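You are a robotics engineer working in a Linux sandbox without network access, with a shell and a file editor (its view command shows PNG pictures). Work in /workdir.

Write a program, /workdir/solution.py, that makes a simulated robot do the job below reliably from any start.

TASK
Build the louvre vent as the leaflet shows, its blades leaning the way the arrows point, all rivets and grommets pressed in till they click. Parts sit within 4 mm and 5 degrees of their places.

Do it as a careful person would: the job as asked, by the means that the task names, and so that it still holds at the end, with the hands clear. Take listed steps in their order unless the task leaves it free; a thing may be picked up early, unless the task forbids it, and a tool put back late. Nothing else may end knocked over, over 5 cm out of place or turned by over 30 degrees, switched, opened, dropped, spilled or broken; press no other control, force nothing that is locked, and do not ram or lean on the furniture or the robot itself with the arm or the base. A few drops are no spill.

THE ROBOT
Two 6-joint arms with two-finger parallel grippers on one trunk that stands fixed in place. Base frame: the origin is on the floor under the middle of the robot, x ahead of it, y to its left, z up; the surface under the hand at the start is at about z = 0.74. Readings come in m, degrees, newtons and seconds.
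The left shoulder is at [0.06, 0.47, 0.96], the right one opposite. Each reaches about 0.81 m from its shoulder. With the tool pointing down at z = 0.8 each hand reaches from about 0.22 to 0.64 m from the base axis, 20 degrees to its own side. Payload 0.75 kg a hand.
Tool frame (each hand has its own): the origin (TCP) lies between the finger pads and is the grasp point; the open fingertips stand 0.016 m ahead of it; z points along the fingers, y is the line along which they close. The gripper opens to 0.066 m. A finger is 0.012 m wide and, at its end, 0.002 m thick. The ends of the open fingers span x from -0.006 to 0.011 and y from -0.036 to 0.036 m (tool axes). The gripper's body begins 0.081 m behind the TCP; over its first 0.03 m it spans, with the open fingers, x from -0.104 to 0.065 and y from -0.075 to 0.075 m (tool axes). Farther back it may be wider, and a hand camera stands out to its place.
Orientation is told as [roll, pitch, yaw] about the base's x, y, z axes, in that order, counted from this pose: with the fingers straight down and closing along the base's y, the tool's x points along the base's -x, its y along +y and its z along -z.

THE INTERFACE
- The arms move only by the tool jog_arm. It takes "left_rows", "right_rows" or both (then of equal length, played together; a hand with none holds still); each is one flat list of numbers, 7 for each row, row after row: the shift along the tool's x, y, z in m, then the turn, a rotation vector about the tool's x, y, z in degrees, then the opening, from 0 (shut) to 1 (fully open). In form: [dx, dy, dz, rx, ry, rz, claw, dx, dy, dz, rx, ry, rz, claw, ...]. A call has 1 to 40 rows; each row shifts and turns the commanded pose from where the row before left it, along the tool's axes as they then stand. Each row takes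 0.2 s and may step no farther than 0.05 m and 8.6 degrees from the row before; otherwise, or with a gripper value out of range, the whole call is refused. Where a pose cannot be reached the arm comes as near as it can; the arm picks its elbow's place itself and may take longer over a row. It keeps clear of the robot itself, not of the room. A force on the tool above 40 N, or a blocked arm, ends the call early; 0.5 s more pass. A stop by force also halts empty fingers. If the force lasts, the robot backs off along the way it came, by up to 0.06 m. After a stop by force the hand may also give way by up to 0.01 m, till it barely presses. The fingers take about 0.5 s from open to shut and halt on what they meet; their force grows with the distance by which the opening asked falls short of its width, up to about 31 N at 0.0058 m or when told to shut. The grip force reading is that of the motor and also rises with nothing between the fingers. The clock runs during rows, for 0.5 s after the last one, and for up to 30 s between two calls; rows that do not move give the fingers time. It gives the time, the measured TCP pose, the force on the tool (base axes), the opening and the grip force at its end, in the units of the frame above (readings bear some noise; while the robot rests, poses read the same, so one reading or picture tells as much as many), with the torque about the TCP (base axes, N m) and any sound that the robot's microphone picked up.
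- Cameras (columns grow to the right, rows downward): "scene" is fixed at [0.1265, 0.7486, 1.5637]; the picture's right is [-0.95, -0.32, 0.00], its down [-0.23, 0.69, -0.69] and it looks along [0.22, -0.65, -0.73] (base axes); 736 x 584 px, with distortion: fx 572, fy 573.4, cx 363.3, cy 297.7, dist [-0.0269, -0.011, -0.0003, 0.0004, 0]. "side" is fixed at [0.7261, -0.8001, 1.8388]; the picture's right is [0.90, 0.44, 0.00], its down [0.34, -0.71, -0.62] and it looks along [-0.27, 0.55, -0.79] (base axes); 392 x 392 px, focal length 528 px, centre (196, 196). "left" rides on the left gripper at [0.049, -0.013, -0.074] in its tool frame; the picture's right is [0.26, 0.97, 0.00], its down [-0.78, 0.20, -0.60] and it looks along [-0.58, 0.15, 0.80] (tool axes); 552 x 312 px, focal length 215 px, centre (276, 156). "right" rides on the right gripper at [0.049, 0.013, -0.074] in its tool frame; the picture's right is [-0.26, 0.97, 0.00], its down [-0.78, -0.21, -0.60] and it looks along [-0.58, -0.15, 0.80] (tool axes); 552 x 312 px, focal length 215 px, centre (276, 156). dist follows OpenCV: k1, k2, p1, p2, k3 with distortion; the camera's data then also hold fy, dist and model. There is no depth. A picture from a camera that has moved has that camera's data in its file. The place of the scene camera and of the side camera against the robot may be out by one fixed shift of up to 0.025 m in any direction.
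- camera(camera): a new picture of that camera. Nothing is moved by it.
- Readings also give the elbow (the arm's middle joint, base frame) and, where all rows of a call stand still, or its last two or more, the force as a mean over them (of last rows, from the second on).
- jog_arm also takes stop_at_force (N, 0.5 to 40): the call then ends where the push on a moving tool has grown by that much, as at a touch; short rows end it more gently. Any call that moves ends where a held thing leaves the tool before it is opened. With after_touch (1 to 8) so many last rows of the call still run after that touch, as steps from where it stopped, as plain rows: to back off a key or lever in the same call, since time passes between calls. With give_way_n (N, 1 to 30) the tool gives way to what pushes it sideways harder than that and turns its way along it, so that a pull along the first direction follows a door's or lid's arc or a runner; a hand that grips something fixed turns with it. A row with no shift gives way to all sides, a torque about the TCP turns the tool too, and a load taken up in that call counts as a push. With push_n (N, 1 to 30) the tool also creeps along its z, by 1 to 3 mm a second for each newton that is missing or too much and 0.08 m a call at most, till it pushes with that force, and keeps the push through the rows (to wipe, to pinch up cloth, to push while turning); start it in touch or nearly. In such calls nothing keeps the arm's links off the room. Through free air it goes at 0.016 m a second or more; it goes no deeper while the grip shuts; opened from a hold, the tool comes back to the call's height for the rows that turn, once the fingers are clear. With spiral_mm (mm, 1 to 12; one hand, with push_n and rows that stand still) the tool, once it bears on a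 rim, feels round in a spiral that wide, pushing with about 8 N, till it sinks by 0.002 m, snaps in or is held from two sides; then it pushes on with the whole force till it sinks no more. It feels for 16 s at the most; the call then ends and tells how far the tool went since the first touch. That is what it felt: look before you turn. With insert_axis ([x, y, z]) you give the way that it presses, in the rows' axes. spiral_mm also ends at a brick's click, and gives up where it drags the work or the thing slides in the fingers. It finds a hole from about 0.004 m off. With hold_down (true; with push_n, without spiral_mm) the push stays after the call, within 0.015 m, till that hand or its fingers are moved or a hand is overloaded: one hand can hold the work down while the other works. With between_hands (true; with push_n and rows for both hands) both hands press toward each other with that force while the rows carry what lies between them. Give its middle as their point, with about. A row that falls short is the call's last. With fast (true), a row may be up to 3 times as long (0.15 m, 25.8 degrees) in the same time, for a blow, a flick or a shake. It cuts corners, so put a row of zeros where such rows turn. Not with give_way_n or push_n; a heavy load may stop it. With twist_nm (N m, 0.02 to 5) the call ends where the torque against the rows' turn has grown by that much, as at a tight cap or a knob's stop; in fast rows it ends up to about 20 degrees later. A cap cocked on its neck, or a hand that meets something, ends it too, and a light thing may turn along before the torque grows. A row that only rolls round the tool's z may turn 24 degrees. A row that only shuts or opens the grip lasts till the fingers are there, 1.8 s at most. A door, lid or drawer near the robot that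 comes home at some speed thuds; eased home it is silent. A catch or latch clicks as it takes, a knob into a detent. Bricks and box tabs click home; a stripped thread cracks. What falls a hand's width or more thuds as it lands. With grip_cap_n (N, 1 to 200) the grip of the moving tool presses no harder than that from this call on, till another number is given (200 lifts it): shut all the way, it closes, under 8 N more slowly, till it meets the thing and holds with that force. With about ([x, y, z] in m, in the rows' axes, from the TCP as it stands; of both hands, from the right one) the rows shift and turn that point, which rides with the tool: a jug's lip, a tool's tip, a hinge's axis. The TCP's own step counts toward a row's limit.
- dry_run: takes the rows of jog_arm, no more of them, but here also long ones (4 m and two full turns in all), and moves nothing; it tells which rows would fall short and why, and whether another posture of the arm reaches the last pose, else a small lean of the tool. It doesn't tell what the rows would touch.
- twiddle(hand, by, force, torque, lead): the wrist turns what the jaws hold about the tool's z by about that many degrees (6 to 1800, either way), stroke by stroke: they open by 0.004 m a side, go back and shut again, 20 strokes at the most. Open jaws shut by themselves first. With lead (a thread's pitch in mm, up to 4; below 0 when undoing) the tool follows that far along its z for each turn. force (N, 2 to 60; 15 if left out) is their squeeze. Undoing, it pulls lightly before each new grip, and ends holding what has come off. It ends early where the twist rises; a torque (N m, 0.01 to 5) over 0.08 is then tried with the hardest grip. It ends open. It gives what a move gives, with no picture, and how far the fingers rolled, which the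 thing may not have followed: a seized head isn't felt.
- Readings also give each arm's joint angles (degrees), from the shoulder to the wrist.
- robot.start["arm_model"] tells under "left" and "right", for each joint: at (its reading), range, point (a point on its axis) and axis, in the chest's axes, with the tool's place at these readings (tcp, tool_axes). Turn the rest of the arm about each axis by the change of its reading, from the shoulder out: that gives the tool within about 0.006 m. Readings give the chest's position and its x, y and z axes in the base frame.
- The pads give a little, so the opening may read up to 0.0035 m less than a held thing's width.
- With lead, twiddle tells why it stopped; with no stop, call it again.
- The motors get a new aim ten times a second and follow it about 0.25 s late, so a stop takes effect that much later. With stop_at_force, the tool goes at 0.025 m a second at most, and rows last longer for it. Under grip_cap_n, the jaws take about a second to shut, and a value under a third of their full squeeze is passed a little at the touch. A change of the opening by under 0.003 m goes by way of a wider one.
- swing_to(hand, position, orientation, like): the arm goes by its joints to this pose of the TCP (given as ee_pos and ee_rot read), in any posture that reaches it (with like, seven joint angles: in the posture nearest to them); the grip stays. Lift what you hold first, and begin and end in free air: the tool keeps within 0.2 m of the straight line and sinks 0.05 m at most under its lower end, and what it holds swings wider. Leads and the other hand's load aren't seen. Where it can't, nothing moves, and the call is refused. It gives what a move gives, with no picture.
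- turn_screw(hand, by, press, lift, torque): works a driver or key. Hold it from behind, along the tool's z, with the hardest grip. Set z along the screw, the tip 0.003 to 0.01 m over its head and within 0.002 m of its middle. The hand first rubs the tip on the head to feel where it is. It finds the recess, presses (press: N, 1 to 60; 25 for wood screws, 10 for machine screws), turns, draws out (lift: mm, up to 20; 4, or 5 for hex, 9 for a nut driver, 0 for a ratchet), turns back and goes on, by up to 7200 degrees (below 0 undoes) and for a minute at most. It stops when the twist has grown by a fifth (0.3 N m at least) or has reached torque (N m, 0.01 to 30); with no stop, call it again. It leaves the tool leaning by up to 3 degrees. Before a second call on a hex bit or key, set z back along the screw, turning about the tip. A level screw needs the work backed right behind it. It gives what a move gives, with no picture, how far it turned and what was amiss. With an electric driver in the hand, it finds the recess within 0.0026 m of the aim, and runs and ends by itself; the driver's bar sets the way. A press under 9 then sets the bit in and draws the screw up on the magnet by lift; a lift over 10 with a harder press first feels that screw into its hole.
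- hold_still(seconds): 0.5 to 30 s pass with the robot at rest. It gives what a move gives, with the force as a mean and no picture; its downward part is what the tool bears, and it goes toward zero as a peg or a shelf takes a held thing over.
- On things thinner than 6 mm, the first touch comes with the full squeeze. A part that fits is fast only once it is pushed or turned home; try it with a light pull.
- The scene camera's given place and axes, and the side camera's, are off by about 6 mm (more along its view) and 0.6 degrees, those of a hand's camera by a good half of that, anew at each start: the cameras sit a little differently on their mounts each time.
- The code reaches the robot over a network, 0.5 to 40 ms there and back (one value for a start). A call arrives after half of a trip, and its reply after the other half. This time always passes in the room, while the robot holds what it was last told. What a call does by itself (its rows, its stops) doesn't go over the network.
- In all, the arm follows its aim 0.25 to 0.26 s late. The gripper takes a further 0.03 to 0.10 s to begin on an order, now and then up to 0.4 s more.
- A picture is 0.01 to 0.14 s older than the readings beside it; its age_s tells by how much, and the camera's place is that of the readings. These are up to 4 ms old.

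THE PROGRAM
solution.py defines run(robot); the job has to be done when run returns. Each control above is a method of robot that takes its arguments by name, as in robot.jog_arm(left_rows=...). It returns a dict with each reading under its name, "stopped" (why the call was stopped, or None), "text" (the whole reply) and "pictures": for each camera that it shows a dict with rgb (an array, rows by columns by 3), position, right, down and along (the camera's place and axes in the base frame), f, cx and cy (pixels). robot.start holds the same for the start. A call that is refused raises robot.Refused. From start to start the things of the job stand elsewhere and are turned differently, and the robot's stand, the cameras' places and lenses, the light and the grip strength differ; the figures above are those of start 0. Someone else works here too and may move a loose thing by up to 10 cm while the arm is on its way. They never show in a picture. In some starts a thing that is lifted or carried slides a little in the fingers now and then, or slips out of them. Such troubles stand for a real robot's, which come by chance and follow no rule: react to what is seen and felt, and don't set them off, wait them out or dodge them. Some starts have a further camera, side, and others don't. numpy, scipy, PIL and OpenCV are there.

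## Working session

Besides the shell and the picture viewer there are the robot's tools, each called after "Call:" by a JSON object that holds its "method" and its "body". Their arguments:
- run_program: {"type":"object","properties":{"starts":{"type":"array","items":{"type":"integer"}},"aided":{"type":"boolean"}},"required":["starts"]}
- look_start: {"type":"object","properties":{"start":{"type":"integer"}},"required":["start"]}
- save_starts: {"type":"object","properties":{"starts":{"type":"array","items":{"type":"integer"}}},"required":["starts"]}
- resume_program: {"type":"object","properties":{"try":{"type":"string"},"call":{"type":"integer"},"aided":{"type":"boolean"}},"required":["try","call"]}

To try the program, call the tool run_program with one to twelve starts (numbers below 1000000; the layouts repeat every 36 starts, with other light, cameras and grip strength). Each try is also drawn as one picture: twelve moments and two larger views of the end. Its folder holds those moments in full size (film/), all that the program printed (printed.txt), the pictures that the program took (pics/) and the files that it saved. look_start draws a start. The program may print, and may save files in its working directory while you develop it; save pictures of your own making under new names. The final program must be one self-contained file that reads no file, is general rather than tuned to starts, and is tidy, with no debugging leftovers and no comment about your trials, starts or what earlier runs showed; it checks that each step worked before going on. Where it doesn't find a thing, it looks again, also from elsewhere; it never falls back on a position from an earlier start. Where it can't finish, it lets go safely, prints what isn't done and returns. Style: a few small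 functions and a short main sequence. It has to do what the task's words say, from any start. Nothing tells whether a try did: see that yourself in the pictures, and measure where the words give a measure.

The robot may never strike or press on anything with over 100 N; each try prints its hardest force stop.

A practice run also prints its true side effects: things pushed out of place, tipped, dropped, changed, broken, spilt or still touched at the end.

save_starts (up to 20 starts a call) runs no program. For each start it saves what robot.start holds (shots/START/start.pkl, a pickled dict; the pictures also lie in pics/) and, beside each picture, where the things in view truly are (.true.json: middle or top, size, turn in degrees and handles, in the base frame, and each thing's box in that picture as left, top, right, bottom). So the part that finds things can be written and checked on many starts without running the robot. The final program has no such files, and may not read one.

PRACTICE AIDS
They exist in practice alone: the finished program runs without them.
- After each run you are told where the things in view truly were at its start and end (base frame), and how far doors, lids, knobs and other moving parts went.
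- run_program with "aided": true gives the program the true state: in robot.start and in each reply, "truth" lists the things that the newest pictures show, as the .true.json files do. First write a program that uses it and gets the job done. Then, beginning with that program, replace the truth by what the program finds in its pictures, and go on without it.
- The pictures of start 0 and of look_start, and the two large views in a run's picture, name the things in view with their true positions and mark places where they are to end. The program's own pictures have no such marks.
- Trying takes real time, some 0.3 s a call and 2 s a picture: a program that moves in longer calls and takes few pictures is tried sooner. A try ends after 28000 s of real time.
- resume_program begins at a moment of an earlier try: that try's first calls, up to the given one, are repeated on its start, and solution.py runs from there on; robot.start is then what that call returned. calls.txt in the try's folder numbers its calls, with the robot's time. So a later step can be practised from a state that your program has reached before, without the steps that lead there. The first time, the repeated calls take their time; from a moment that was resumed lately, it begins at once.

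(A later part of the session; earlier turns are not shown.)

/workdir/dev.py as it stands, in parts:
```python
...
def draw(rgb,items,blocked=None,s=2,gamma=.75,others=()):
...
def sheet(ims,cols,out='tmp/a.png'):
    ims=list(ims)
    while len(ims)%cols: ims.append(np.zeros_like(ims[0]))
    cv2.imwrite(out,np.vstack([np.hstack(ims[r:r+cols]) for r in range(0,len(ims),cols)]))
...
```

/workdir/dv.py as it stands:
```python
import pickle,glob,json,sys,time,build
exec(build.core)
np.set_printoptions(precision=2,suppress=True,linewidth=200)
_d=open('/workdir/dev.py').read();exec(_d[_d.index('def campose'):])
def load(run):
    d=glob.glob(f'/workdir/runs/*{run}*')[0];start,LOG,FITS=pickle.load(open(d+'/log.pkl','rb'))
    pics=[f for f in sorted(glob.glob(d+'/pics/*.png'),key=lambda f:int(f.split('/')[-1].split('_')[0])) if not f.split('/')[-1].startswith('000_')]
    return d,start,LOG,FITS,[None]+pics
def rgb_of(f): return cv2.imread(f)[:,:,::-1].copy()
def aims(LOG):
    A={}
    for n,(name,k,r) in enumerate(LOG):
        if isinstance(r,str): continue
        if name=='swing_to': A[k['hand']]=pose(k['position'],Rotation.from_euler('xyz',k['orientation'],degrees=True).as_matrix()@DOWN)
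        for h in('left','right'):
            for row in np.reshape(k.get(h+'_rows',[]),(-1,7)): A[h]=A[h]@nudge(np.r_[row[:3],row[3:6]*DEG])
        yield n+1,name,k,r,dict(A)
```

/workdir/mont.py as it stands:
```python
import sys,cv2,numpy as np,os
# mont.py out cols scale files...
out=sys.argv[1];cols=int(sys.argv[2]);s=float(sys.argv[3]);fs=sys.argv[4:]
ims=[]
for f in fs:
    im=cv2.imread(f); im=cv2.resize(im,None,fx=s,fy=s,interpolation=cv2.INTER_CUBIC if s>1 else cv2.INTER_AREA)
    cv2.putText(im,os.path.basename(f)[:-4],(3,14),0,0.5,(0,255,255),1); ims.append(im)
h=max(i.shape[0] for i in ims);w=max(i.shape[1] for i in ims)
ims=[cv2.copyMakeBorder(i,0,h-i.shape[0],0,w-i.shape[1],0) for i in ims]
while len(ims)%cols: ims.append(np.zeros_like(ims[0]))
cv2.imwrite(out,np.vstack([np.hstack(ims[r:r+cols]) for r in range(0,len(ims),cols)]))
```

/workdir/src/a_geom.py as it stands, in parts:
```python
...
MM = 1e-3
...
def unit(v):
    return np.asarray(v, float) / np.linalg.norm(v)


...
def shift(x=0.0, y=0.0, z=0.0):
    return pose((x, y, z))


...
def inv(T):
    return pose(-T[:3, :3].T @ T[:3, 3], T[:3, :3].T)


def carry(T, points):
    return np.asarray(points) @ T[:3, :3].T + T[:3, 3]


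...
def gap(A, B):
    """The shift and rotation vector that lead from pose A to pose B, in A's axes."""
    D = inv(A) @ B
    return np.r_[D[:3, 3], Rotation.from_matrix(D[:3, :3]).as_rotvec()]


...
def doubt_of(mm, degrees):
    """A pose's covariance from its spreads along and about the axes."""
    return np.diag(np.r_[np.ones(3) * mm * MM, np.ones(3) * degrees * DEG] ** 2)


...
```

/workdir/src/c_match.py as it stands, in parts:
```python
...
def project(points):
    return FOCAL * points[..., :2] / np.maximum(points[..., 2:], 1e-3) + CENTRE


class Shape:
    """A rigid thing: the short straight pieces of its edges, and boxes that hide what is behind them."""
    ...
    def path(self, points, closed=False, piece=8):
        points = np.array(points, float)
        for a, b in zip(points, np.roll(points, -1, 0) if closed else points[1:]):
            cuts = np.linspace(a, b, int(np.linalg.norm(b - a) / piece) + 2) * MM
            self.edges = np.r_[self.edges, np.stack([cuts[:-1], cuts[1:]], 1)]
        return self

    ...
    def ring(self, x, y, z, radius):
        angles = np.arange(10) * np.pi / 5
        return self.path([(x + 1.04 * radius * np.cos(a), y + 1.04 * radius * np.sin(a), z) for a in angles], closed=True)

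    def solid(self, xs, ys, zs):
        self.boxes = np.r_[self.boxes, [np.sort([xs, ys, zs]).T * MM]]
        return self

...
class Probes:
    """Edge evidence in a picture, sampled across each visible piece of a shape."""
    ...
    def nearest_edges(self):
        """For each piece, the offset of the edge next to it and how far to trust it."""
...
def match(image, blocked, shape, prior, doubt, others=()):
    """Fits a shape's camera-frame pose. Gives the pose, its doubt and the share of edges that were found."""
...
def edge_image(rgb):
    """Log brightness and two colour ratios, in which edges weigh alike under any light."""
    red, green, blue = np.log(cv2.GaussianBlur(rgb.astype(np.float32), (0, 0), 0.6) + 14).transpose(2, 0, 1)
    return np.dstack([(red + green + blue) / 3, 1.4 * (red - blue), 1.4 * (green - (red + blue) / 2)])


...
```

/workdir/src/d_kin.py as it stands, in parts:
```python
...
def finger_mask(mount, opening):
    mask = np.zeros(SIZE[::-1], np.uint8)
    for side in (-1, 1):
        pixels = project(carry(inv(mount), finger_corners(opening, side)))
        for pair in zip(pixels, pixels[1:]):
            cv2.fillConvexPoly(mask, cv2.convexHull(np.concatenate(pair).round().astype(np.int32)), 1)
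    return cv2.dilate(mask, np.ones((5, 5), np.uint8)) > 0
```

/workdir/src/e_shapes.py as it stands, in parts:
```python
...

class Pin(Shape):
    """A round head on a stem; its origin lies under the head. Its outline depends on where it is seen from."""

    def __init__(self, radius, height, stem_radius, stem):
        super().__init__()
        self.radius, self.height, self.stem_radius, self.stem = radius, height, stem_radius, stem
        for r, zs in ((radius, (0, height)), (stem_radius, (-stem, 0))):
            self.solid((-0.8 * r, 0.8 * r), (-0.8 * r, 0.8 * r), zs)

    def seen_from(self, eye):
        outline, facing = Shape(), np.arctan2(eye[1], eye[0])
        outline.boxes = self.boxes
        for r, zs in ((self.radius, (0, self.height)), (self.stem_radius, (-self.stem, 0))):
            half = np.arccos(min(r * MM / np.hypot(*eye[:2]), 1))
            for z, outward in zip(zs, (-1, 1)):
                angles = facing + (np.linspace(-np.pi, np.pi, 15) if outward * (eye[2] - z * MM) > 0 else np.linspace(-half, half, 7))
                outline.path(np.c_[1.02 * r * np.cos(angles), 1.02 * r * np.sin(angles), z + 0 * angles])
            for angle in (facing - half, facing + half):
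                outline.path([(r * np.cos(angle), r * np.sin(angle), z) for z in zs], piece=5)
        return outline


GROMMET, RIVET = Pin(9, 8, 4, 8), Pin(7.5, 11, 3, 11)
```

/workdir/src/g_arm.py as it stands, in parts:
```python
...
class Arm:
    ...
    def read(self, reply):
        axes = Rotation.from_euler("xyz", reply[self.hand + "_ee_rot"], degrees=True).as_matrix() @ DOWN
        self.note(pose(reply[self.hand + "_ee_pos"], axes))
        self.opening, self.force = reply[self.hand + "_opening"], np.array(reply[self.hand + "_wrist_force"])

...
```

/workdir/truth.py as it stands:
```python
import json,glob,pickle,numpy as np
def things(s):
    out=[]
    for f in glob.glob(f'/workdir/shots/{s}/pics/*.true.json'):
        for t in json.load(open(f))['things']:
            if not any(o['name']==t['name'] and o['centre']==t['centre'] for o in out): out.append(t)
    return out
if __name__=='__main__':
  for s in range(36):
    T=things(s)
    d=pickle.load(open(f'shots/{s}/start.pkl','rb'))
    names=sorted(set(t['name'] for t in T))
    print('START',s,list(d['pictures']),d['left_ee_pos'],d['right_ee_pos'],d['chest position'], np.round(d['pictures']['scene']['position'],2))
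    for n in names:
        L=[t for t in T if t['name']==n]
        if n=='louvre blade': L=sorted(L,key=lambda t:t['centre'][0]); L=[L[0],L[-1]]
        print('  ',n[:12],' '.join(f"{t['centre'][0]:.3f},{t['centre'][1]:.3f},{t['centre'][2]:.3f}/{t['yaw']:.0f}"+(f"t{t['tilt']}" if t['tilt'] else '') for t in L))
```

View /workdir/start0/pics/000_scene.png

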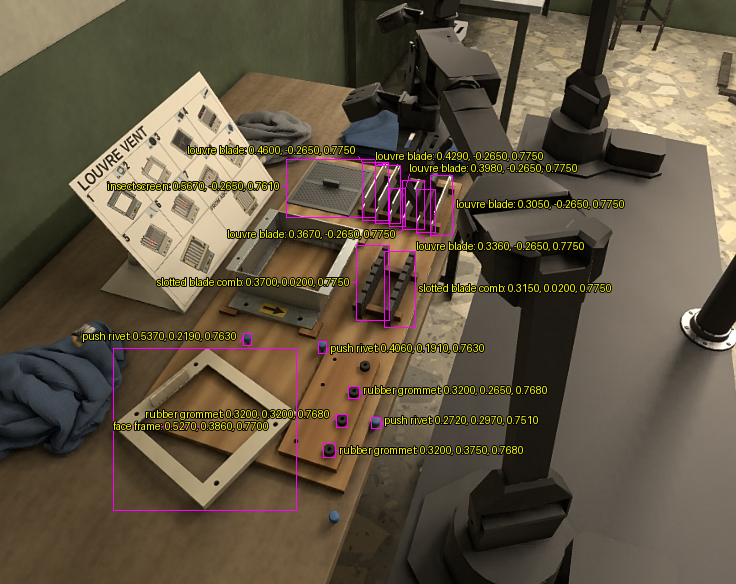

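```bash
cd /workdir && export OMP_NUM_THREADS=1 OPENBLAS_NUM_THREADS=1 && cat > t10.py <<'E'
exec(open('dv.py').read())
d,start,LOG,FITS,pics=load('009')
ims=[]
for n,h,name,q,a,b,op,mount,edges in FITS:
    if name in('rivet',) :
        rgb=rgb_of(pics[n]);S=Shape();S.edges=edges
        c=project(b[:3,3]).astype(int)
        im=draw(rgb,[(S,b)],s=5,gamma=.6)
        raw=cv2.resize((255*(rgb[:,:,::-1]/255.)**.6).astype(np.uint8),None,fx=5,fy=5,interpolation=cv2.INTER_CUBIC)
        def crop(im):
            im=cv2.copyMakeBorder(im,300,300,300,300,0);return im[c[1]*5+300-160:c[1]*5+300+140,c[0]*5+300-150:c[0]*5+300+150].copy()
        o=np.vstack([crop(raw),crop(im)]);cv2.putText(o,f'{n} q{q:.2f}',(3,14),0,.5,(0,255,255));ims.append(o)
print(len(ims));sheet(ims[:10],5)
E
python3 t10.py
```

```text
11
```

View /workdir/tmp/a.png

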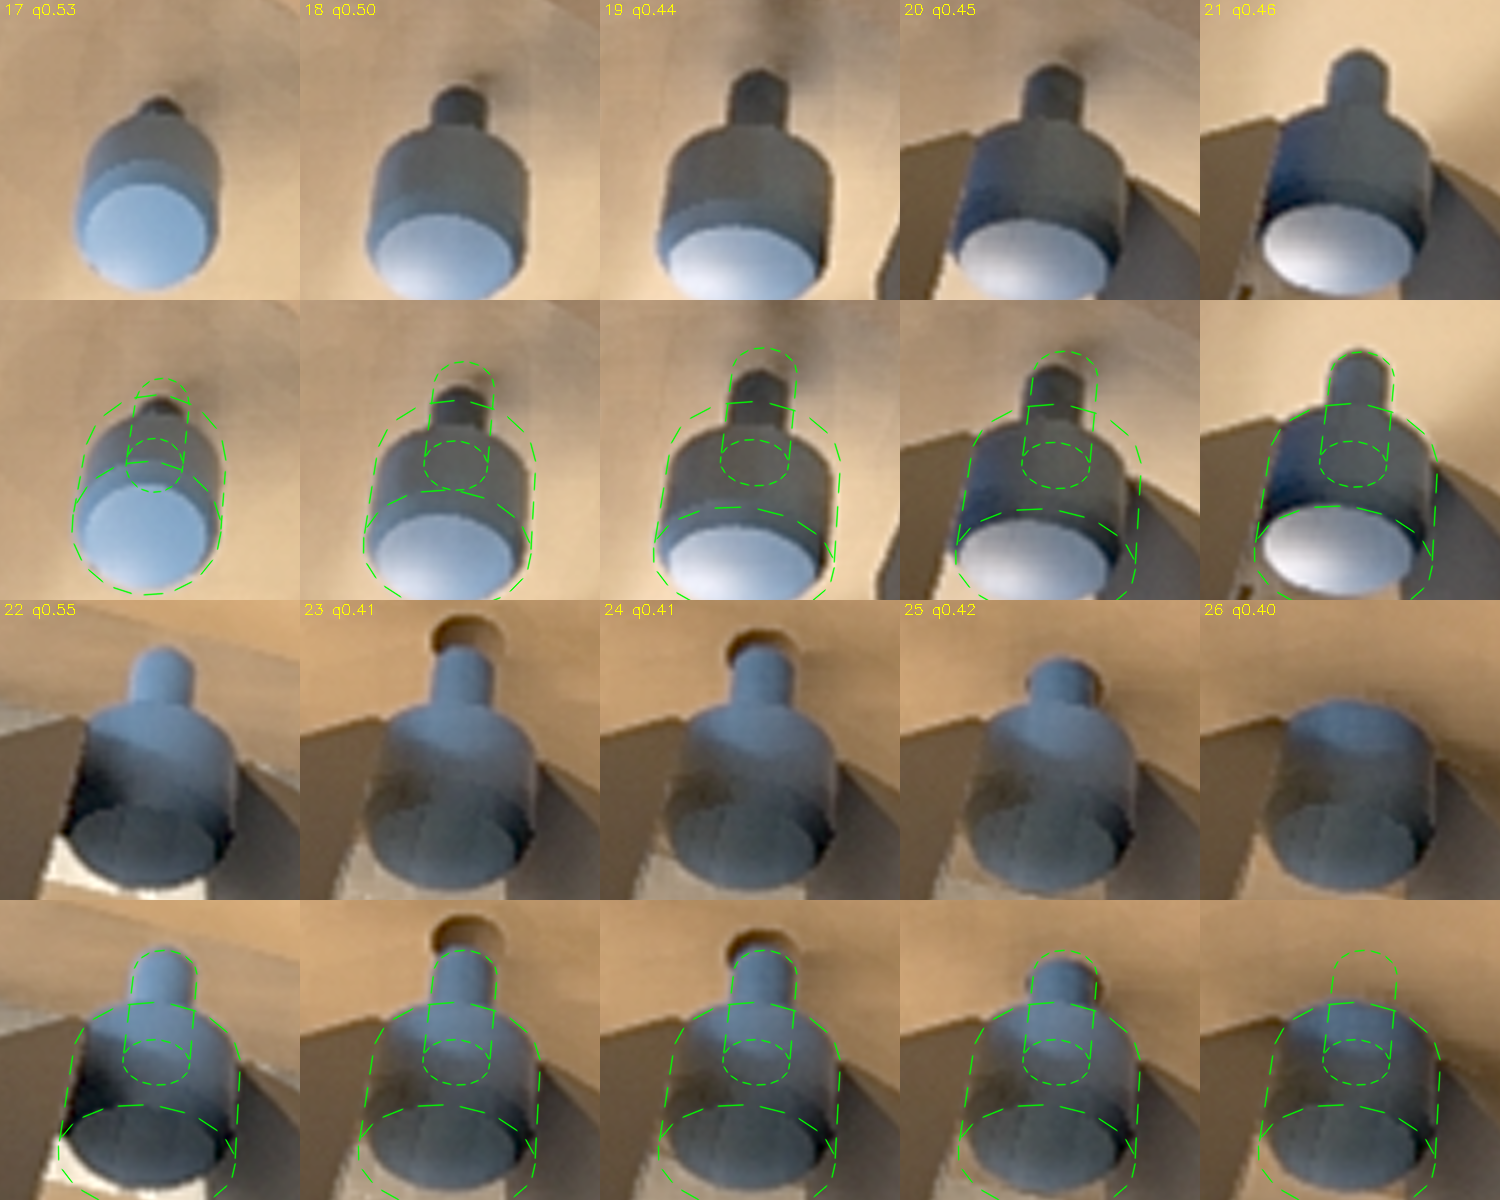

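```bash
cd /workdir && export OMP_NUM_THREADS=1 OPENBLAS_NUM_THREADS=1 && sed -i "s/if name in('rivet',)/if name in('grommet',)/; s/sheet(ims\[:10\],5)/sheet([ims[i] for i in (0,1,2,3,4,5,7,8,9,10)],5)/; s/gamma=.6/gamma=.45/; s/\*\*.6)/**.45)/" t10.py && python3 t10.py
```

```text
22
```

View /workdir/tmp/a.png

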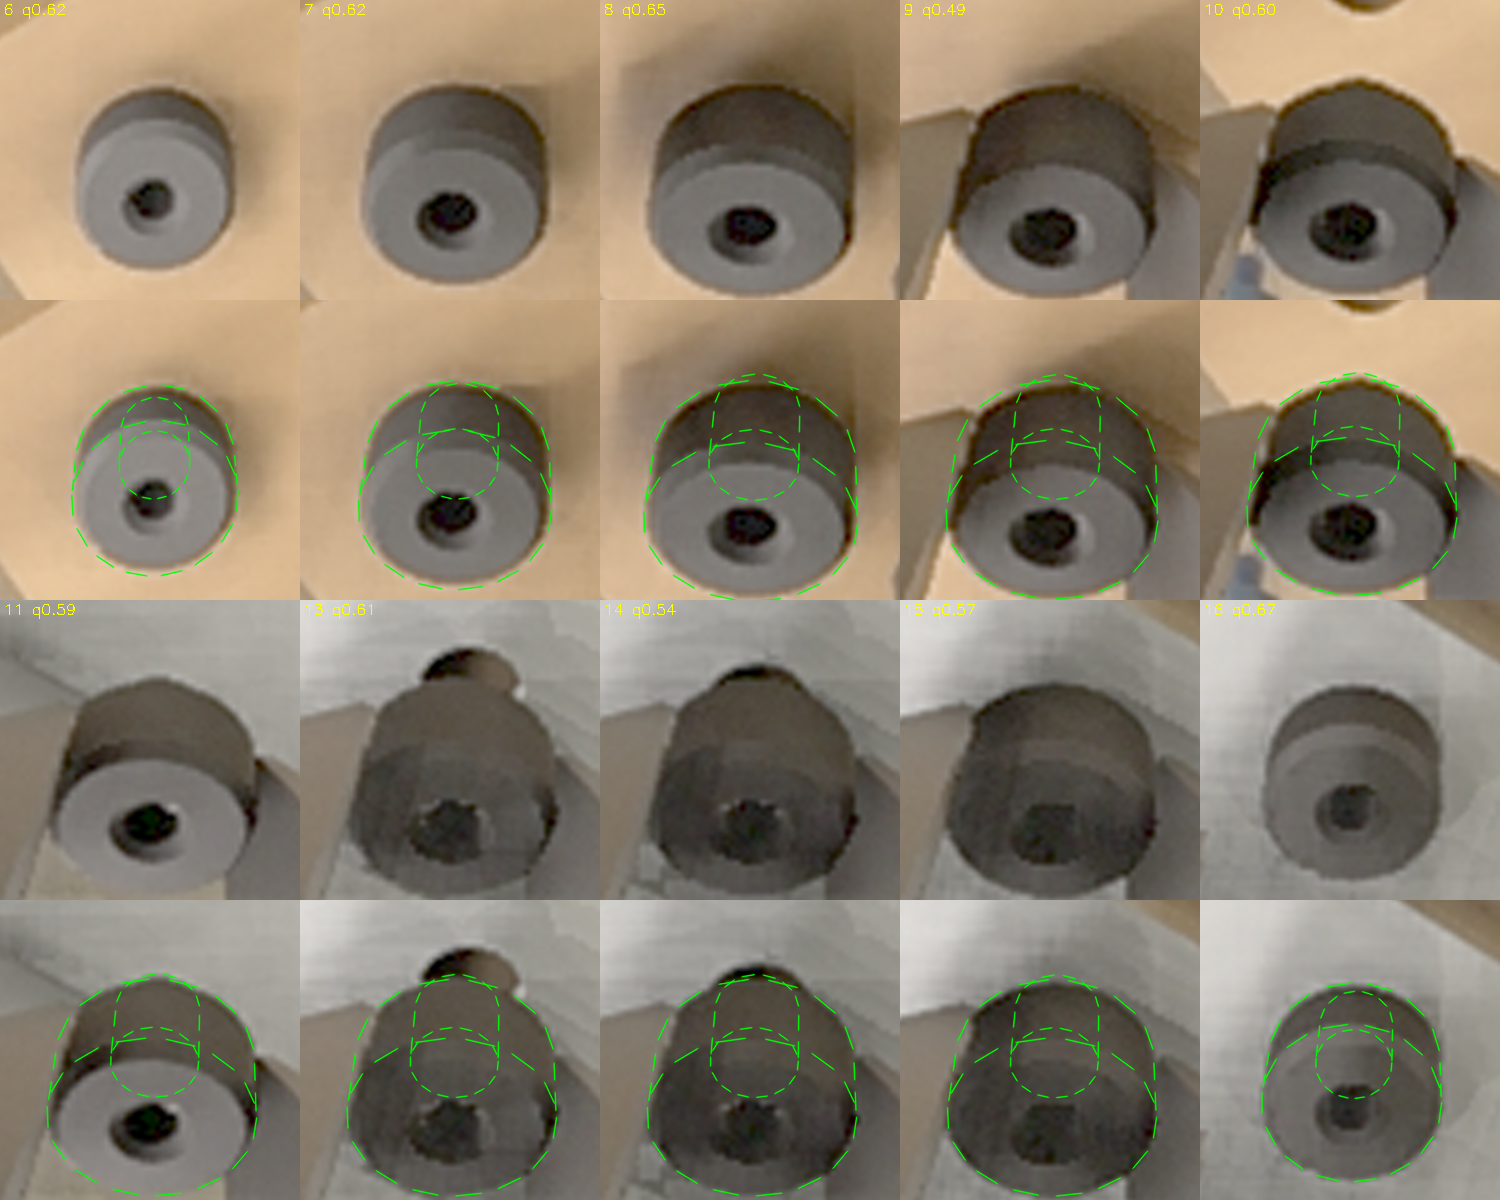

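```bash
cd /workdir && python3 -c "
from truth import *
for s in (0,3,26):
  seen=set()
  for t in things(s):
    if t['name'] not in seen or 'rivet' in t['name']: print({k:v for k,v in t.items() if k!='box'}); seen.add(t['name'])
"; cat runs/009_start15/printed.txt | head -30; cat runs/009_start15/calls.txt | head -5
```

```text
{'name': 'insect screen', 'centre': [0.567, -0.265, 0.761], 'size': [0.181, 0.153, 0.018], 'yaw': -90.0, 'tilt': 0, 'foot_top_z': [0.752, 0.77]}
{'name': 'slotted blade comb', 'centre': [0.37, 0.02, 0.775], 'size': [0.011, 0.162, 0.047], 'yaw': 0.0, 'tilt': 0, 'foot_top_z': [0.752, 0.799]}
{'name': 'louvre blade', 'centre': [0.305, -0.265, 0.775], 'size': [0.181, 0.003, 0.047], 'yaw': -90.0, 'tilt': 0, 'foot_top_z': [0.752, 0.799]}
{'name': 'face frame', 'centre': [0.527, 0.386, 0.77], 'size': [0.196, 0.212, 0.036], 'yaw': -109.0, 'tilt': 0, 'foot_top_z': [0.752, 0.788]}
{'name': 'push rivet', 'centre': [0.272, 0.297, 0.751], 'size': [0.015, 0.015, 0.022], 'yaw': 102.0, 'tilt': 0, 'foot_top_z': [0.74, 0.762]}
{'name': 'rubber grommet', 'centre': [0.32, 0.375, 0.768], 'size': [0.018, 0.018, 0.016], 'yaw': -90.0, 'tilt': 0, 'foot_top_z': [0.76, 0.776]}
{'name': 'push rivet', 'centre': [0.406, 0.191, 0.763], 'size': [0.015, 0.015, 0.022], 'yaw': 177.0, 'tilt': 0, 'foot_top_z': [0.752, 0.774]}
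{'name': 'push rivet', 'centre': [0.537, 0.219, 0.763], 'size': [0.015, 0.015, 0.022], 'yaw': -71.0, 'tilt': 0, 'foot_top_z': [0.752, 0.774]}
{'name': 'insect screen', 'centre': [0.567, -0.215, 0.761], 'size': [0.181, 0.153, 0.018], 'yaw': -90.0, 'tilt': 0, 'foot_top_z': [0.752, 0.77]}
{'name': 'slotted blade comb', 'centre': [0.37, 0.07, 0.775], 'size': [0.011, 0.162, 0.047], 'yaw': 0.0, 'tilt': 0, 'foot_top_z': [0.752, 0.799]}
{'name': 'louvre blade', 'centre': [0.305, -0.215, 0.775], 'size': [0.181, 0.003, 0.047], 'yaw': -90.0, 'tilt': 0, 'foot_top_z': [0.752, 0.799]}
{'name': 'face frame', 'centre': [0.535, 0.355, 0.77], 'size': [0.196, 0.212, 0.036], 'yaw': -90.0, 'tilt': 0, 'foot_top_z': [0.752, 0.788]}
{'name': 'push rivet', 'centre': [0.298, 0.198, 0.763], 'size': [0.015, 0.015, 0.022], 'yaw': 118.0, 'tilt': 0, 'foot_top_z': [0.752, 0.774]}
{'name': 'rubber grommet', 'centre': [0.32, 0.425, 0.768], 'size': [0.018, 0.018, 0.016], 'yaw': -90.0, 'tilt': 0, 'foot_top_z': [0.76, 0.776]}
{'name': 'push rivet', 'centre': [0.307, 0.458, 0.763], 'size': [0.015, 0.015, 0.022], 'yaw': 154.0, 'tilt': 0, 'foot_top_z': [0.752, 0.774]}
{'name': 'push rivet', 'centre': [0.413, 0.358, 0.759], 'size': [0.015, 0.015, 0.022], 'yaw': 88.0, 'tilt': 90, 'foot_top_z': [0.749, 0.77]}
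{'name': 'insect screen', 'centre': [0.667, -0.315, 0.761], 'size': [0.181, 0.153, 0.018], 'yaw': -90.0, 'tilt': 0, 'foot_top_z': [0.752, 0.77]}
{'name': 'slotted blade comb', 'centre': [0.47, -0.03, 0.775], 'size': [0.011, 0.162, 0.047], 'yaw': 0.0, 'tilt': 0, 'foot_top_z': [0.752, 0.799]}
{'name': 'louvre blade', 'centre': [0.405, -0.315, 0.775], 'size': [0.181, 0.003, 0.047], 'yaw': -90.0, 'tilt': 0, 'foot_top_z': [0.752, 0.799]}
{'name': 'face frame', 'centre': [0.64, 0.273, 0.77], 'size': [0.196, 0.212, 0.036], 'yaw': 11.0, 'tilt': 0, 'foot_top_z': [0.752, 0.788]}
{'name': 'push rivet', 'centre': [0.459, 0.467, 0.748], 'size': [0.015, 0.015, 0.022], 'yaw': -142.0, 'tilt': 90, 'foot_top_z': [0.739, 0.756]}
{'name': 'rubber grommet', 'centre': [0.42, 0.325, 0.768], 'size': [0.018, 0.018, 0.016], 'yaw': -90.0, 'tilt': 0, 'foot_top_z': [0.76, 0.776]}
{'name': 'push rivet', 'centre': [0.375, 0.035, 0.751], 'size': [0.015, 0.015, 0.022], 'yaw': -131.0, 'tilt': 0, 'foot_top_z': [0.74, 0.763]}
{'name': 'push rivet', 'centre': [0.497, 0.407, 0.751], 'size': [0.015, 0.015, 0.022], 'yaw': -120.0, 'tilt': 180, 'foot_top_z': [0.74, 0.762]}
calls 113 pics 38 sim 141.2 cpu 19
1 1.3 s swing_to
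2 2.5 s swing_to
3 2.6 s camera
4 2.7 s camera
5 2.9 s camera
```

```bash
cd /workdir && export OMP_NUM_THREADS=1 OPENBLAS_NUM_THREADS=1 && python3 - <<'E'
s=open('src/e_shapes.py').read()
i=s.index('class Pin(Shape)')
s=s[:i]+'''class Pin(Shape):
    """A round head with a bevelled top on a tapered stem; its origin lies under the head."""

    def __init__(self, radius, height, bevel, stem_radius, stem, bore=0):
        super().__init__()
        self.radius, self.height, self.stem, self.bore = radius, height, stem, bore
        self.profiles = (((radius, 0), (radius, height - bevel[1]), (radius - bevel[0], height)),
                         ((stem_radius - 0.8, -stem), (stem_radius, 1.5 - stem), (stem_radius, 0)))
        for r, zs in ((radius, (0, height)), (stem_radius, (-stem, 0))):
            self.solid((-0.85 * r, 0.85 * r), (-0.85 * r, 0.85 * r), zs)

    def seen_from(self, eye):
        """The rims and flanks that show from this place."""
        outline, facing, away, up = Shape(), np.arctan2(eye[1], eye[0]), np.hypot(*eye[:2]) / MM, eye[2] / MM
        for profile in self.profiles:
            flanks = [np.arccos(np.clip((r + (R - r) / (H - h) * (up - h)) / away, -1, 1)) for (r, h), (R, H) in zip(profile, profile[1:])]
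            halves = [np.pi * (up < profile[0][1]), *flanks, np.pi * (up > profile[-1][1])]
            for (r, z), half in zip(profile, np.maximum(halves[:-1], halves[1:])):
                angles = facing + np.linspace(-half, half, int(half * np.sqrt(r)) + 3)
                outline.path(np.c_[1.02 * r * np.cos(angles), 1.02 * r * np.sin(angles), z + 0 * angles])
            for ends, half, side in [(profile[k:k + 2], flanks[k], side) for k in (0, 1) for side in (-1, 1) if 0 < flanks[k] < np.pi]:
                outline.path([(r * np.cos(facing + side * half), r * np.sin(facing + side * half), z) for r, z in ends], piece=4)
        if self.bore and up > self.height:
            outline.ring(0, 0, self.height, self.bore)
        middles = outline.edges.mean(1)
        rays = middles[:, None] + np.linspace(0.5, 25, 30)[:, None] * MM * unit(eye)
        inside = (np.hypot(rays[..., 0], rays[..., 1]) < self.radius * MM) & (np.abs(rays[..., 2] / MM - self.height / 2) < self.height / 2)
        on_stem = (middles[:, 2] < 1e-6) & (np.hypot(*middles.T[:2]) < 0.7 * self.radius * MM)
        outline.edges = outline.edges[~(inside.any(1) & on_stem)]
        return outline


GROMMET, RIVET = Pin(8.7, 10, (1, 1.5), 4, 6, 3.2), Pin(7, 11, (1, 2), 2.8, 11)
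'''
open('src/e_shapes.py','w').write(s)
E
cat > t11.py <<'E'
exec(open('dv.py').read())
d,start,LOG,FITS,pics=load('009')
name0=sys.argv[1]
D=[]
for n,h,name,q,a,b,op,mount,edges in FITS:
    if name==name0 :
        rgb=rgb_of(pics[n]);D.append((n,rgb,edge_image(rgb),finger_mask(mount,op),b))
if name0=='grommet': D=[x for x in D]; p=np.array([8.7,10,1,1.5,4,6,3.2]); D=[(*x[:4],x[4]@shift(z=-.002)) for x in D]
else: p=np.array([7,11,1,2,2.8,11,0]); D=[x for x in D if x[0]<25]
mk=lambda p:Pin(p[0],p[1],(p[2],p[3]),p[4],p[5],p[6])
Ts=[x[4] for x in D];dbt=doubt_of(1.5,[2,2,.01])
for it in range(6):
    P=mk(p);rows=[];rhs=[];Q=[]
    for k,x in enumerate(D):
        eye=inv(Ts[k])[:3,3];S=P.seen_from(eye)
        Ts[k],_,q=match(x[2],x[3],S,x[4],dbt);Q.append(q)
    N=len(D);H=np.zeros((7+6*N,7+6*N));g=np.zeros(7+6*N)
    for k,x in enumerate(D):
        eye=inv(Ts[k])[:3,3];S=P.seen_from(eye);pr=Probes(x[2],x[3],S,Ts[k],(),4);off,tr=pr.nearest_edges()
        J=np.zeros((pr.count,7+6*N));J[:,7+6*k:13+6*k]=pr.jacobian
        for j in range(7):
            if p[j]==0: continue
            pp=p.copy();pp[j]+=1e-4;S2=mk(pp).seen_from(eye)
            if S2.edges.shape!=S.edges.shape: continue
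            J[:,j]=((project(carry(Ts[k],S2.edges[pr.index].mean(1)))-pr.pixel)*pr.normal).sum(1)/1e-4
        H+=(J.T*tr)@J;g+=(J.T*tr)@off
        sl=slice(7+6*k,13+6*k);W=np.linalg.inv(dbt);H[sl,sl]+=W;g[sl]+=W@gap(Ts[k],x[4])
    H[:7,:7]+=np.eye(7)*2;p=p+np.linalg.solve(H,g)[:7];print(p,np.mean(Q))
print(np.array(Q))
for k,x in enumerate(D): print(x[0],(gap(x[4],Ts[k])*[1e3,1e3,1e3,57,57,57]).round(1))
ims=[]
for k,x in enumerate(D):
    b=Ts[k];rgb=x[1];S=mk(p).seen_from(inv(b)[:3,3]);c=project(b[:3,3]).astype(int)
    im=cv2.copyMakeBorder(draw(rgb,[(S,b)],x[3],s=5,gamma=.5),300,300,300,300,0)[c[1]*5+300-140:c[1]*5+300+160,c[0]*5+300-150:c[0]*5+300+150].copy()
    cv2.putText(im,f'{x[0]} q{Q[k]:.2f}',(3,14),0,.5,(0,255,255));ims.append(im)
sheet(ims[:10],5,f'tmp/{name0}.png')
E
python3 t11.py rivet; python3 t11.py grommet; python3 mont.py tmp/a.png 1 1 tmp/rivet.png tmp/grommet.png
```

```text
[ 7.05 10.38  0.78  2.2   2.76 11.64  0.  ] 0.6314006941730883
[ 7.12 10.19  0.79  2.23  2.72 11.93  0.  ] 0.6444082985241847
[ 7.15 10.11  0.81  2.23  2.72 12.05  0.  ] 0.648753498604765
[ 7.16 10.08  0.82  2.23  2.73 12.09  0.  ] 0.6511112933732913
[ 7.16 10.08  0.82  2.22  2.76 12.08  0.  ] 0.6532258232078458
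[ 7.16 10.07  0.82  2.22  2.77 12.07  0.  ] 0.6530521978739676
[0.67 0.69 0.71 0.64 0.64 0.61 0.63 0.64]
17 [ 0.3 -0.7  1.1 -0.4  0.  -0. ]
18 [ 0.5 -1.3  1.  -0.7 -0.3 -0. ]
19 [ 0.5 -1.4  0.7 -0.6 -0.2  0. ]
20 [-0.4 -1.1  0.6 -0.1 -0.5 -0. ]
21 [-0.5  0.2  0.2  0.2 -0.7 -0. ]
22 [-0.3 -0.1 -0.4  0.7  0.3  0. ]
23 [-0.5  0.2 -0.3  1.1  0.2 -0. ]
24 [-0.6  0.3 -0.2  1.5  0.7  0. ]
[8.78 9.55 0.79 1.67 4.14 6.04 3.36] 0.6215150759970985
[8.83 9.44 0.75 1.77 4.28 6.03 3.45] 0.631850295330559
[8.84 9.41 0.76 1.79 4.6  5.83 3.49] 0.6337325304276419
[8.84 9.42 0.75 1.79 4.94 5.58 3.5 ] 0.6355015933264254
[8.84 9.42 0.75 1.8  5.48 5.14 3.5 ] 0.6353749582441512
[8.83 9.42 0.75 1.79 6.09 4.64 3.5 ] 0.6398911780287789
[0.63 0.67 0.69 0.62 0.67 0.64 0.59 0.6  0.56 0.65 0.67 0.66 0.68 0.68 0.63 0.6  0.65 0.63 0.62 0.61 0.68 0.65]
6 [ 0.8 -0.3  0.1 -0.  -0.1  0. ]
7 [ 0.9 -0.5  0.2  0.1  0.1  0. ]
8 [ 0.8 -0.4  0.4  0.6  0.9  0. ]
9 [ 0.8 -0.4  0.8  0.5  1.1 -0. ]
10 [ 0.8 -0.4  0.7  0.7  1.1 -0. ]
11 [ 0.2 -0.2  1.3  1.   1.4  0. ]
12 [-0.   0.   1.5  0.8  1.8 -0. ]
13 [-0.2  0.1  1.7  0.5  1.7  0. ]
14 [ 0.3 -0.1  1.3  0.3  1.2  0. ]
15 [ 0.4 -0.2  1.3  0.3  0.6  0. ]
16 [ 0.2 -0.1  1.7 -0.1 -0.1 -0. ]
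28 [ 1.   0.2  0.3  0.1 -0.1  0. ]
29 [ 1.5  0.2  0.1 -0.   0.3 -0. ]
30 [ 2.2  0.1  0.   0.1 -0.1 -0. ]
31 [2.  0.5 0.2 0.3 0.1 0. ]
32 [ 0.6 -0.   0.8 -0.6  1.7  0. ]
33 [-0.  -0.   1.2 -1.   2.   0. ]
34 [ 0.7 -0.   0.8 -0.8  1.2 -0. ]
35 [ 0.8  0.1  0.8 -0.7  1.1  0. ]
36 [ 1.2  0.3  0.6  0.   0.6 -0. ]
37 [ 1.4  0.4  0.8  0.3  0.3 -0. ]
38 [-0.  -0.   1.6 -0.7  0.8 -0. ]
```

View /workdir/tmp/a.png

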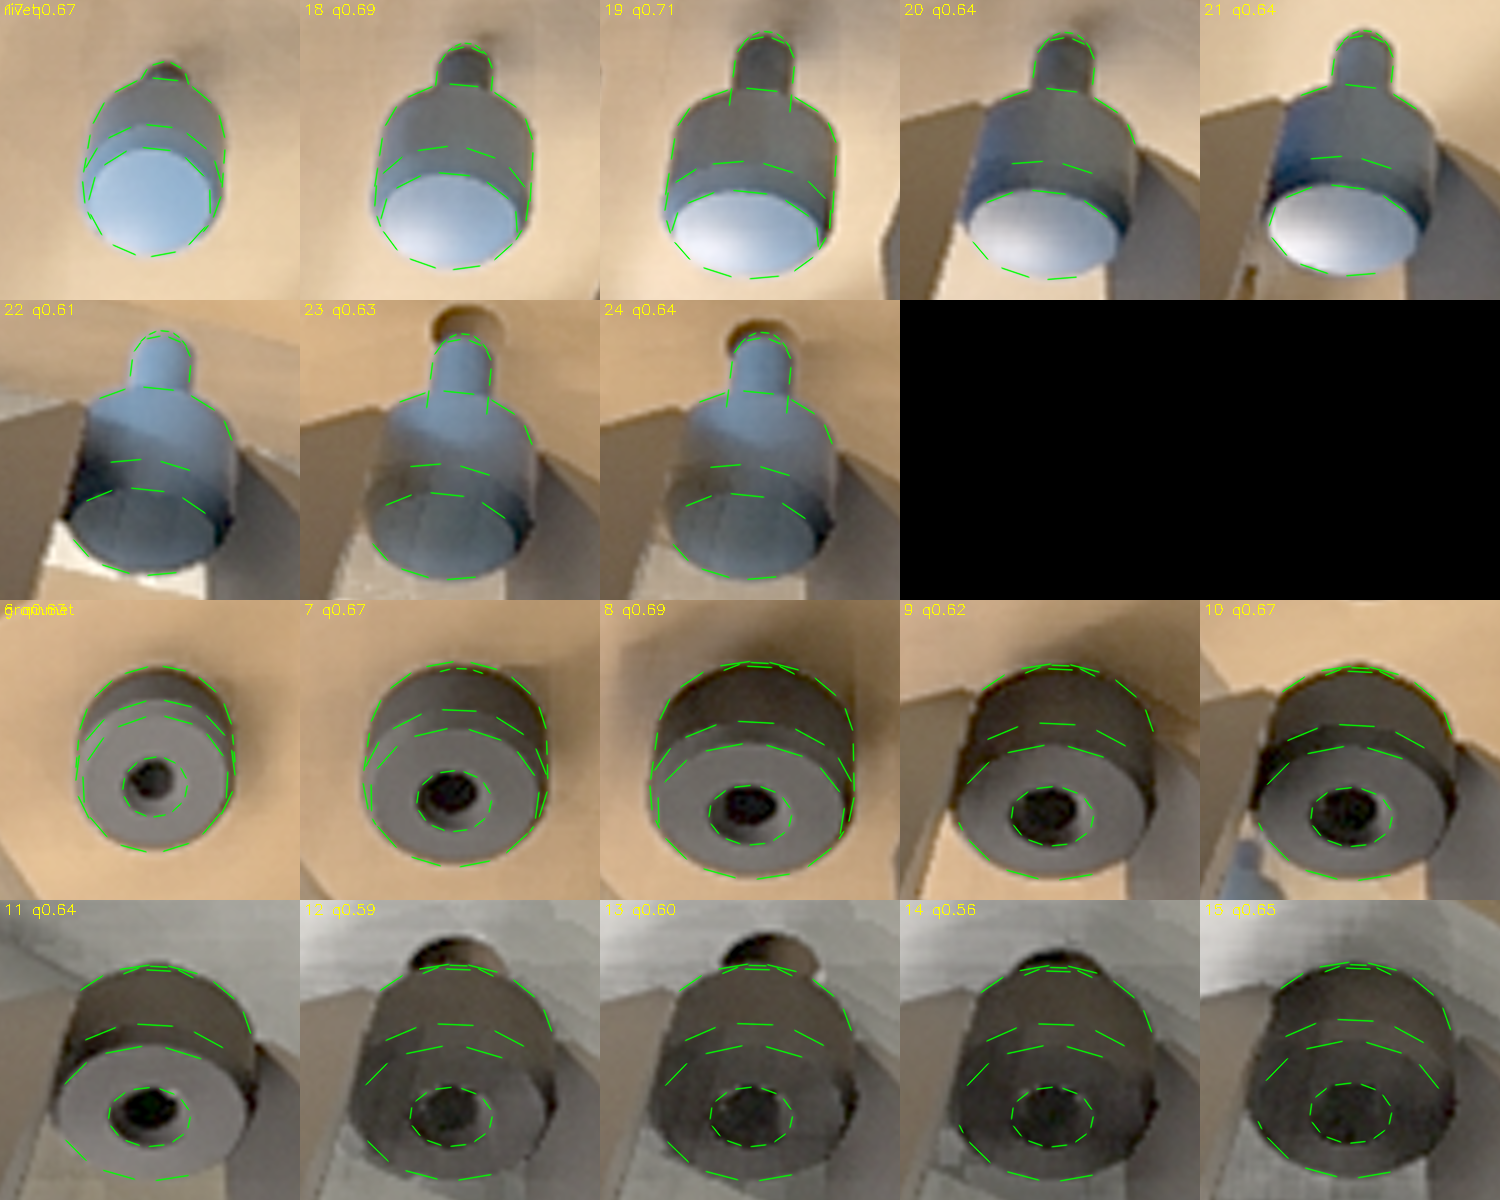

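```bash
cd /workdir && grep -v -e "board q" -e "housing q" runs/009_start15/log.txt | head -60
```

```text
    pic 1 l - q0.76 [ 4.2  2.2 -3.3  0.   0.1  0.1]
    pic 2 r - q0.77 [ 1.7  2.7 -0.9 -0.1 -0.1  0. ]
    pic 3 l - q0.70 [-1.2  1.2 -3.   2.5 -1.3  1.7]
board [525.2 -30.6 753.2]
pick rate 10.316842842851882 [ 52.1  22.4 119.4  -6.7  24.    8.6]
    pic 6 l grommet q0.62 [-0.4  0.6 -0.7 -0.1 -0.1 -0. ]
    pic 7 l grommet q0.62 [ 0.  -0.1 -0.7  0.  -0.  -0. ]
    pic 8 l grommet q0.65 [ 0.2 -0.1 -0.7  0.  -0.  -0. ]
  truth grommet [-1.9 54.1 -1.4] -90.0 0
gripped 16.0 [ 0.5 -0.6 -0.3 -0.1  0.  -0. ]
    pic 9 l grommet q0.49 [ 0.5 -0.2 -0.4 -0.2 -0.5  0. ]
    pic 10 l grommet q0.60 [ 0.6 -0.3 -0.5 -0.1 -0.3  0. ]
  truth grommet [ -3.2  54.8 -30.8] -90.0 0
place [ 40.2  46.5  73.6   9.1  49.6 -43.3]
    pic 11 l grommet q0.59 [ 0.2 -0.1 -0.2 -0.1 -0.1 -0. ]
    pic 12 l grommet q0.59 [ 0.  -0.   0.  -0.1  0.1 -0. ]
hover [-0.5  1.  11.2 -0.1 -0.  -0.2] F [-3.3  3.7 -0.4] op 16.0 clicks 0
  truth grommet [-153.3  122.2   -5.6] -90.0 0
    pic 13 l grommet q0.61 [ 0.  -0.  -0.  -0.1 -0.  -0. ]
hover [-0.  -0.8  9.7 -0.3 -0.2 -0.3] F [-0.1  1.  -0.9] op 16.0 clicks 0
in3 [ 1.3 -0.6  5.6 -0.2 -0.2 -0. ] F [-6.3  4.6  1.6] op 16.0 clicks 0
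    pic 14 l grommet q0.54 [ 0.1 -0.  -0.1 -0.1 -0.  -0. ]
seen [ 1.4 -0.6  5.2 -0.4 -0.2 -0.1] F [-6.3  4.6  1.6] op 16.0 clicks 0
in [ 0.6  0.1  0.8  0.1 -0.1  0. ] F [-1.7  2.   3.5] op 16.0 clicks 0
  ! call 39 t53.2 None heard: snap
push4 [ 0.5 -0.2  0.2 -0.2 -0.1 -0. ] F [ 3.2 -2.7  7.6] op 16.0 clicks 0
push8 [ 0.4 -0.1  0.2 -0.2 -0.  -0. ] F [ 3.6 -2.4  9.3] op 16.0 clicks 0
push12 [ 0.5  0.   0.2 -0.  -0.1  0.2] F [ 4.8 -3.  15.9] op 16.1 clicks 0
push16 [ 0.5  0.   0.2 -0.  -0.1  0. ] F [ 7.2 -5.4 16.7] op 16.2 clicks 0
push20 [ 0.3  0.   0.1 -0.1 -0.   0.3] F [ 4.5 -3.6 14.9] op 16.2 clicks 0
push25 [ 0.3  0.2  0.1 -0.  -0.1  0.1] F [ 8.7 -7.  19.6] op 16.2 clicks 0
    pic 15 l grommet q0.57 [ 0.1 -0.  -0.1 -0.1 -0.1  0. ]
seen [ 0.3  0.1 -0.4 -0.1 -0.2  0. ] F [ 8.7 -7.  19.6] op 16.2 clicks 0
  truth grommet [-153.3  123.6    5.8] -90.0 0
    pic 16 l grommet q0.67 [-0.2  0.2 -0.4 -0.1 -0.7  0. ]
end [-0.1 -0.2 -0.4 -0.2 -0.8 -0.2]
  truth grommet [-152.8  123.5    5.7] -90.0 0
pick rate 11.875885778860978 [ 44.6  29.  110.6  32.   22.8 -62.1]
    pic 17 l rivet q0.53 [-0.8  1.3 -0.2 -0.  -0.1 -0. ]
    pic 18 l rivet q0.50 [ 0.   0.5 -0.3 -0.  -0.1 -0. ]
    pic 19 l rivet q0.44 [0. 0. 0. 0. 0. 0.]
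  truth rivet [-1.8 -1.5 -1.8] -44.0 0
gripped 13.5 [ 0.9 -0.2 -0.2  0.  -0.2  0.4]
    pic 20 l rivet q0.45 [0. 0. 0. 0. 0. 0.]
    pic 21 l rivet q0.46 [ 0.2 -1.5  0.4 -1.1 -0.2 -0. ]
  truth rivet [-3.5  1.4 -2.2] -44.0 1
place [ 48.3  23.  122.1 -46.5  25.3  84.7]
    pic 22 l rivet q0.55 [-0.  -0.3 -0.5  0.3  0.3 -0. ]
    pic 23 l rivet q0.41 [0. 0. 0. 0. 0. 0.]
hover [ 0.2 -0.8 14.3 -0.1 -0.1  0.1] F [ 0.8 -0.9 -1. ] op 13.6 clicks 0
  truth rivet [-4.5  0.2 -0.6] 30.0 1
    pic 24 l rivet q0.41 [0. 0. 0. 0. 0. 0.]
hover [ 0.4 -0.4 12.6 -0.1 -0.   0.2] F [ 2.  -0.7 -0.4] op 13.6 clicks 0
in3 [ 0.3 -1.1  8.8 -0.1  0.2  0. ] F [ 1.8 -0.3  3.5] op 13.6 clicks 0
    pic 25 l rivet q0.42 [0. 0. 0. 0. 0. 0.]
seen [ 0.1 -1.   8.5 -0.1  0.2  0.1] F [ 1.8 -0.3  3.5] op 13.6 clicks 0
in [ 0.4 -0.8  1.1 -0.2  0.1  0.2] F [ 2.4 -0.3  2.5] op 13.6 clicks 0
push3 [ 0.5 -0.4  0.8 -0.1 -0.1 -0.3] F [ 6.6 -2.1  2.9] op 13.6 clicks 0
    pic 26 l rivet q0.40 [0. 0. 0. 0. 0. 0.]
seen [ 0.3 -0.2  0.3  0.  -0.  -0.2] F [ 6.6 -2.1  2.9] op 13.6 clicks 0
```

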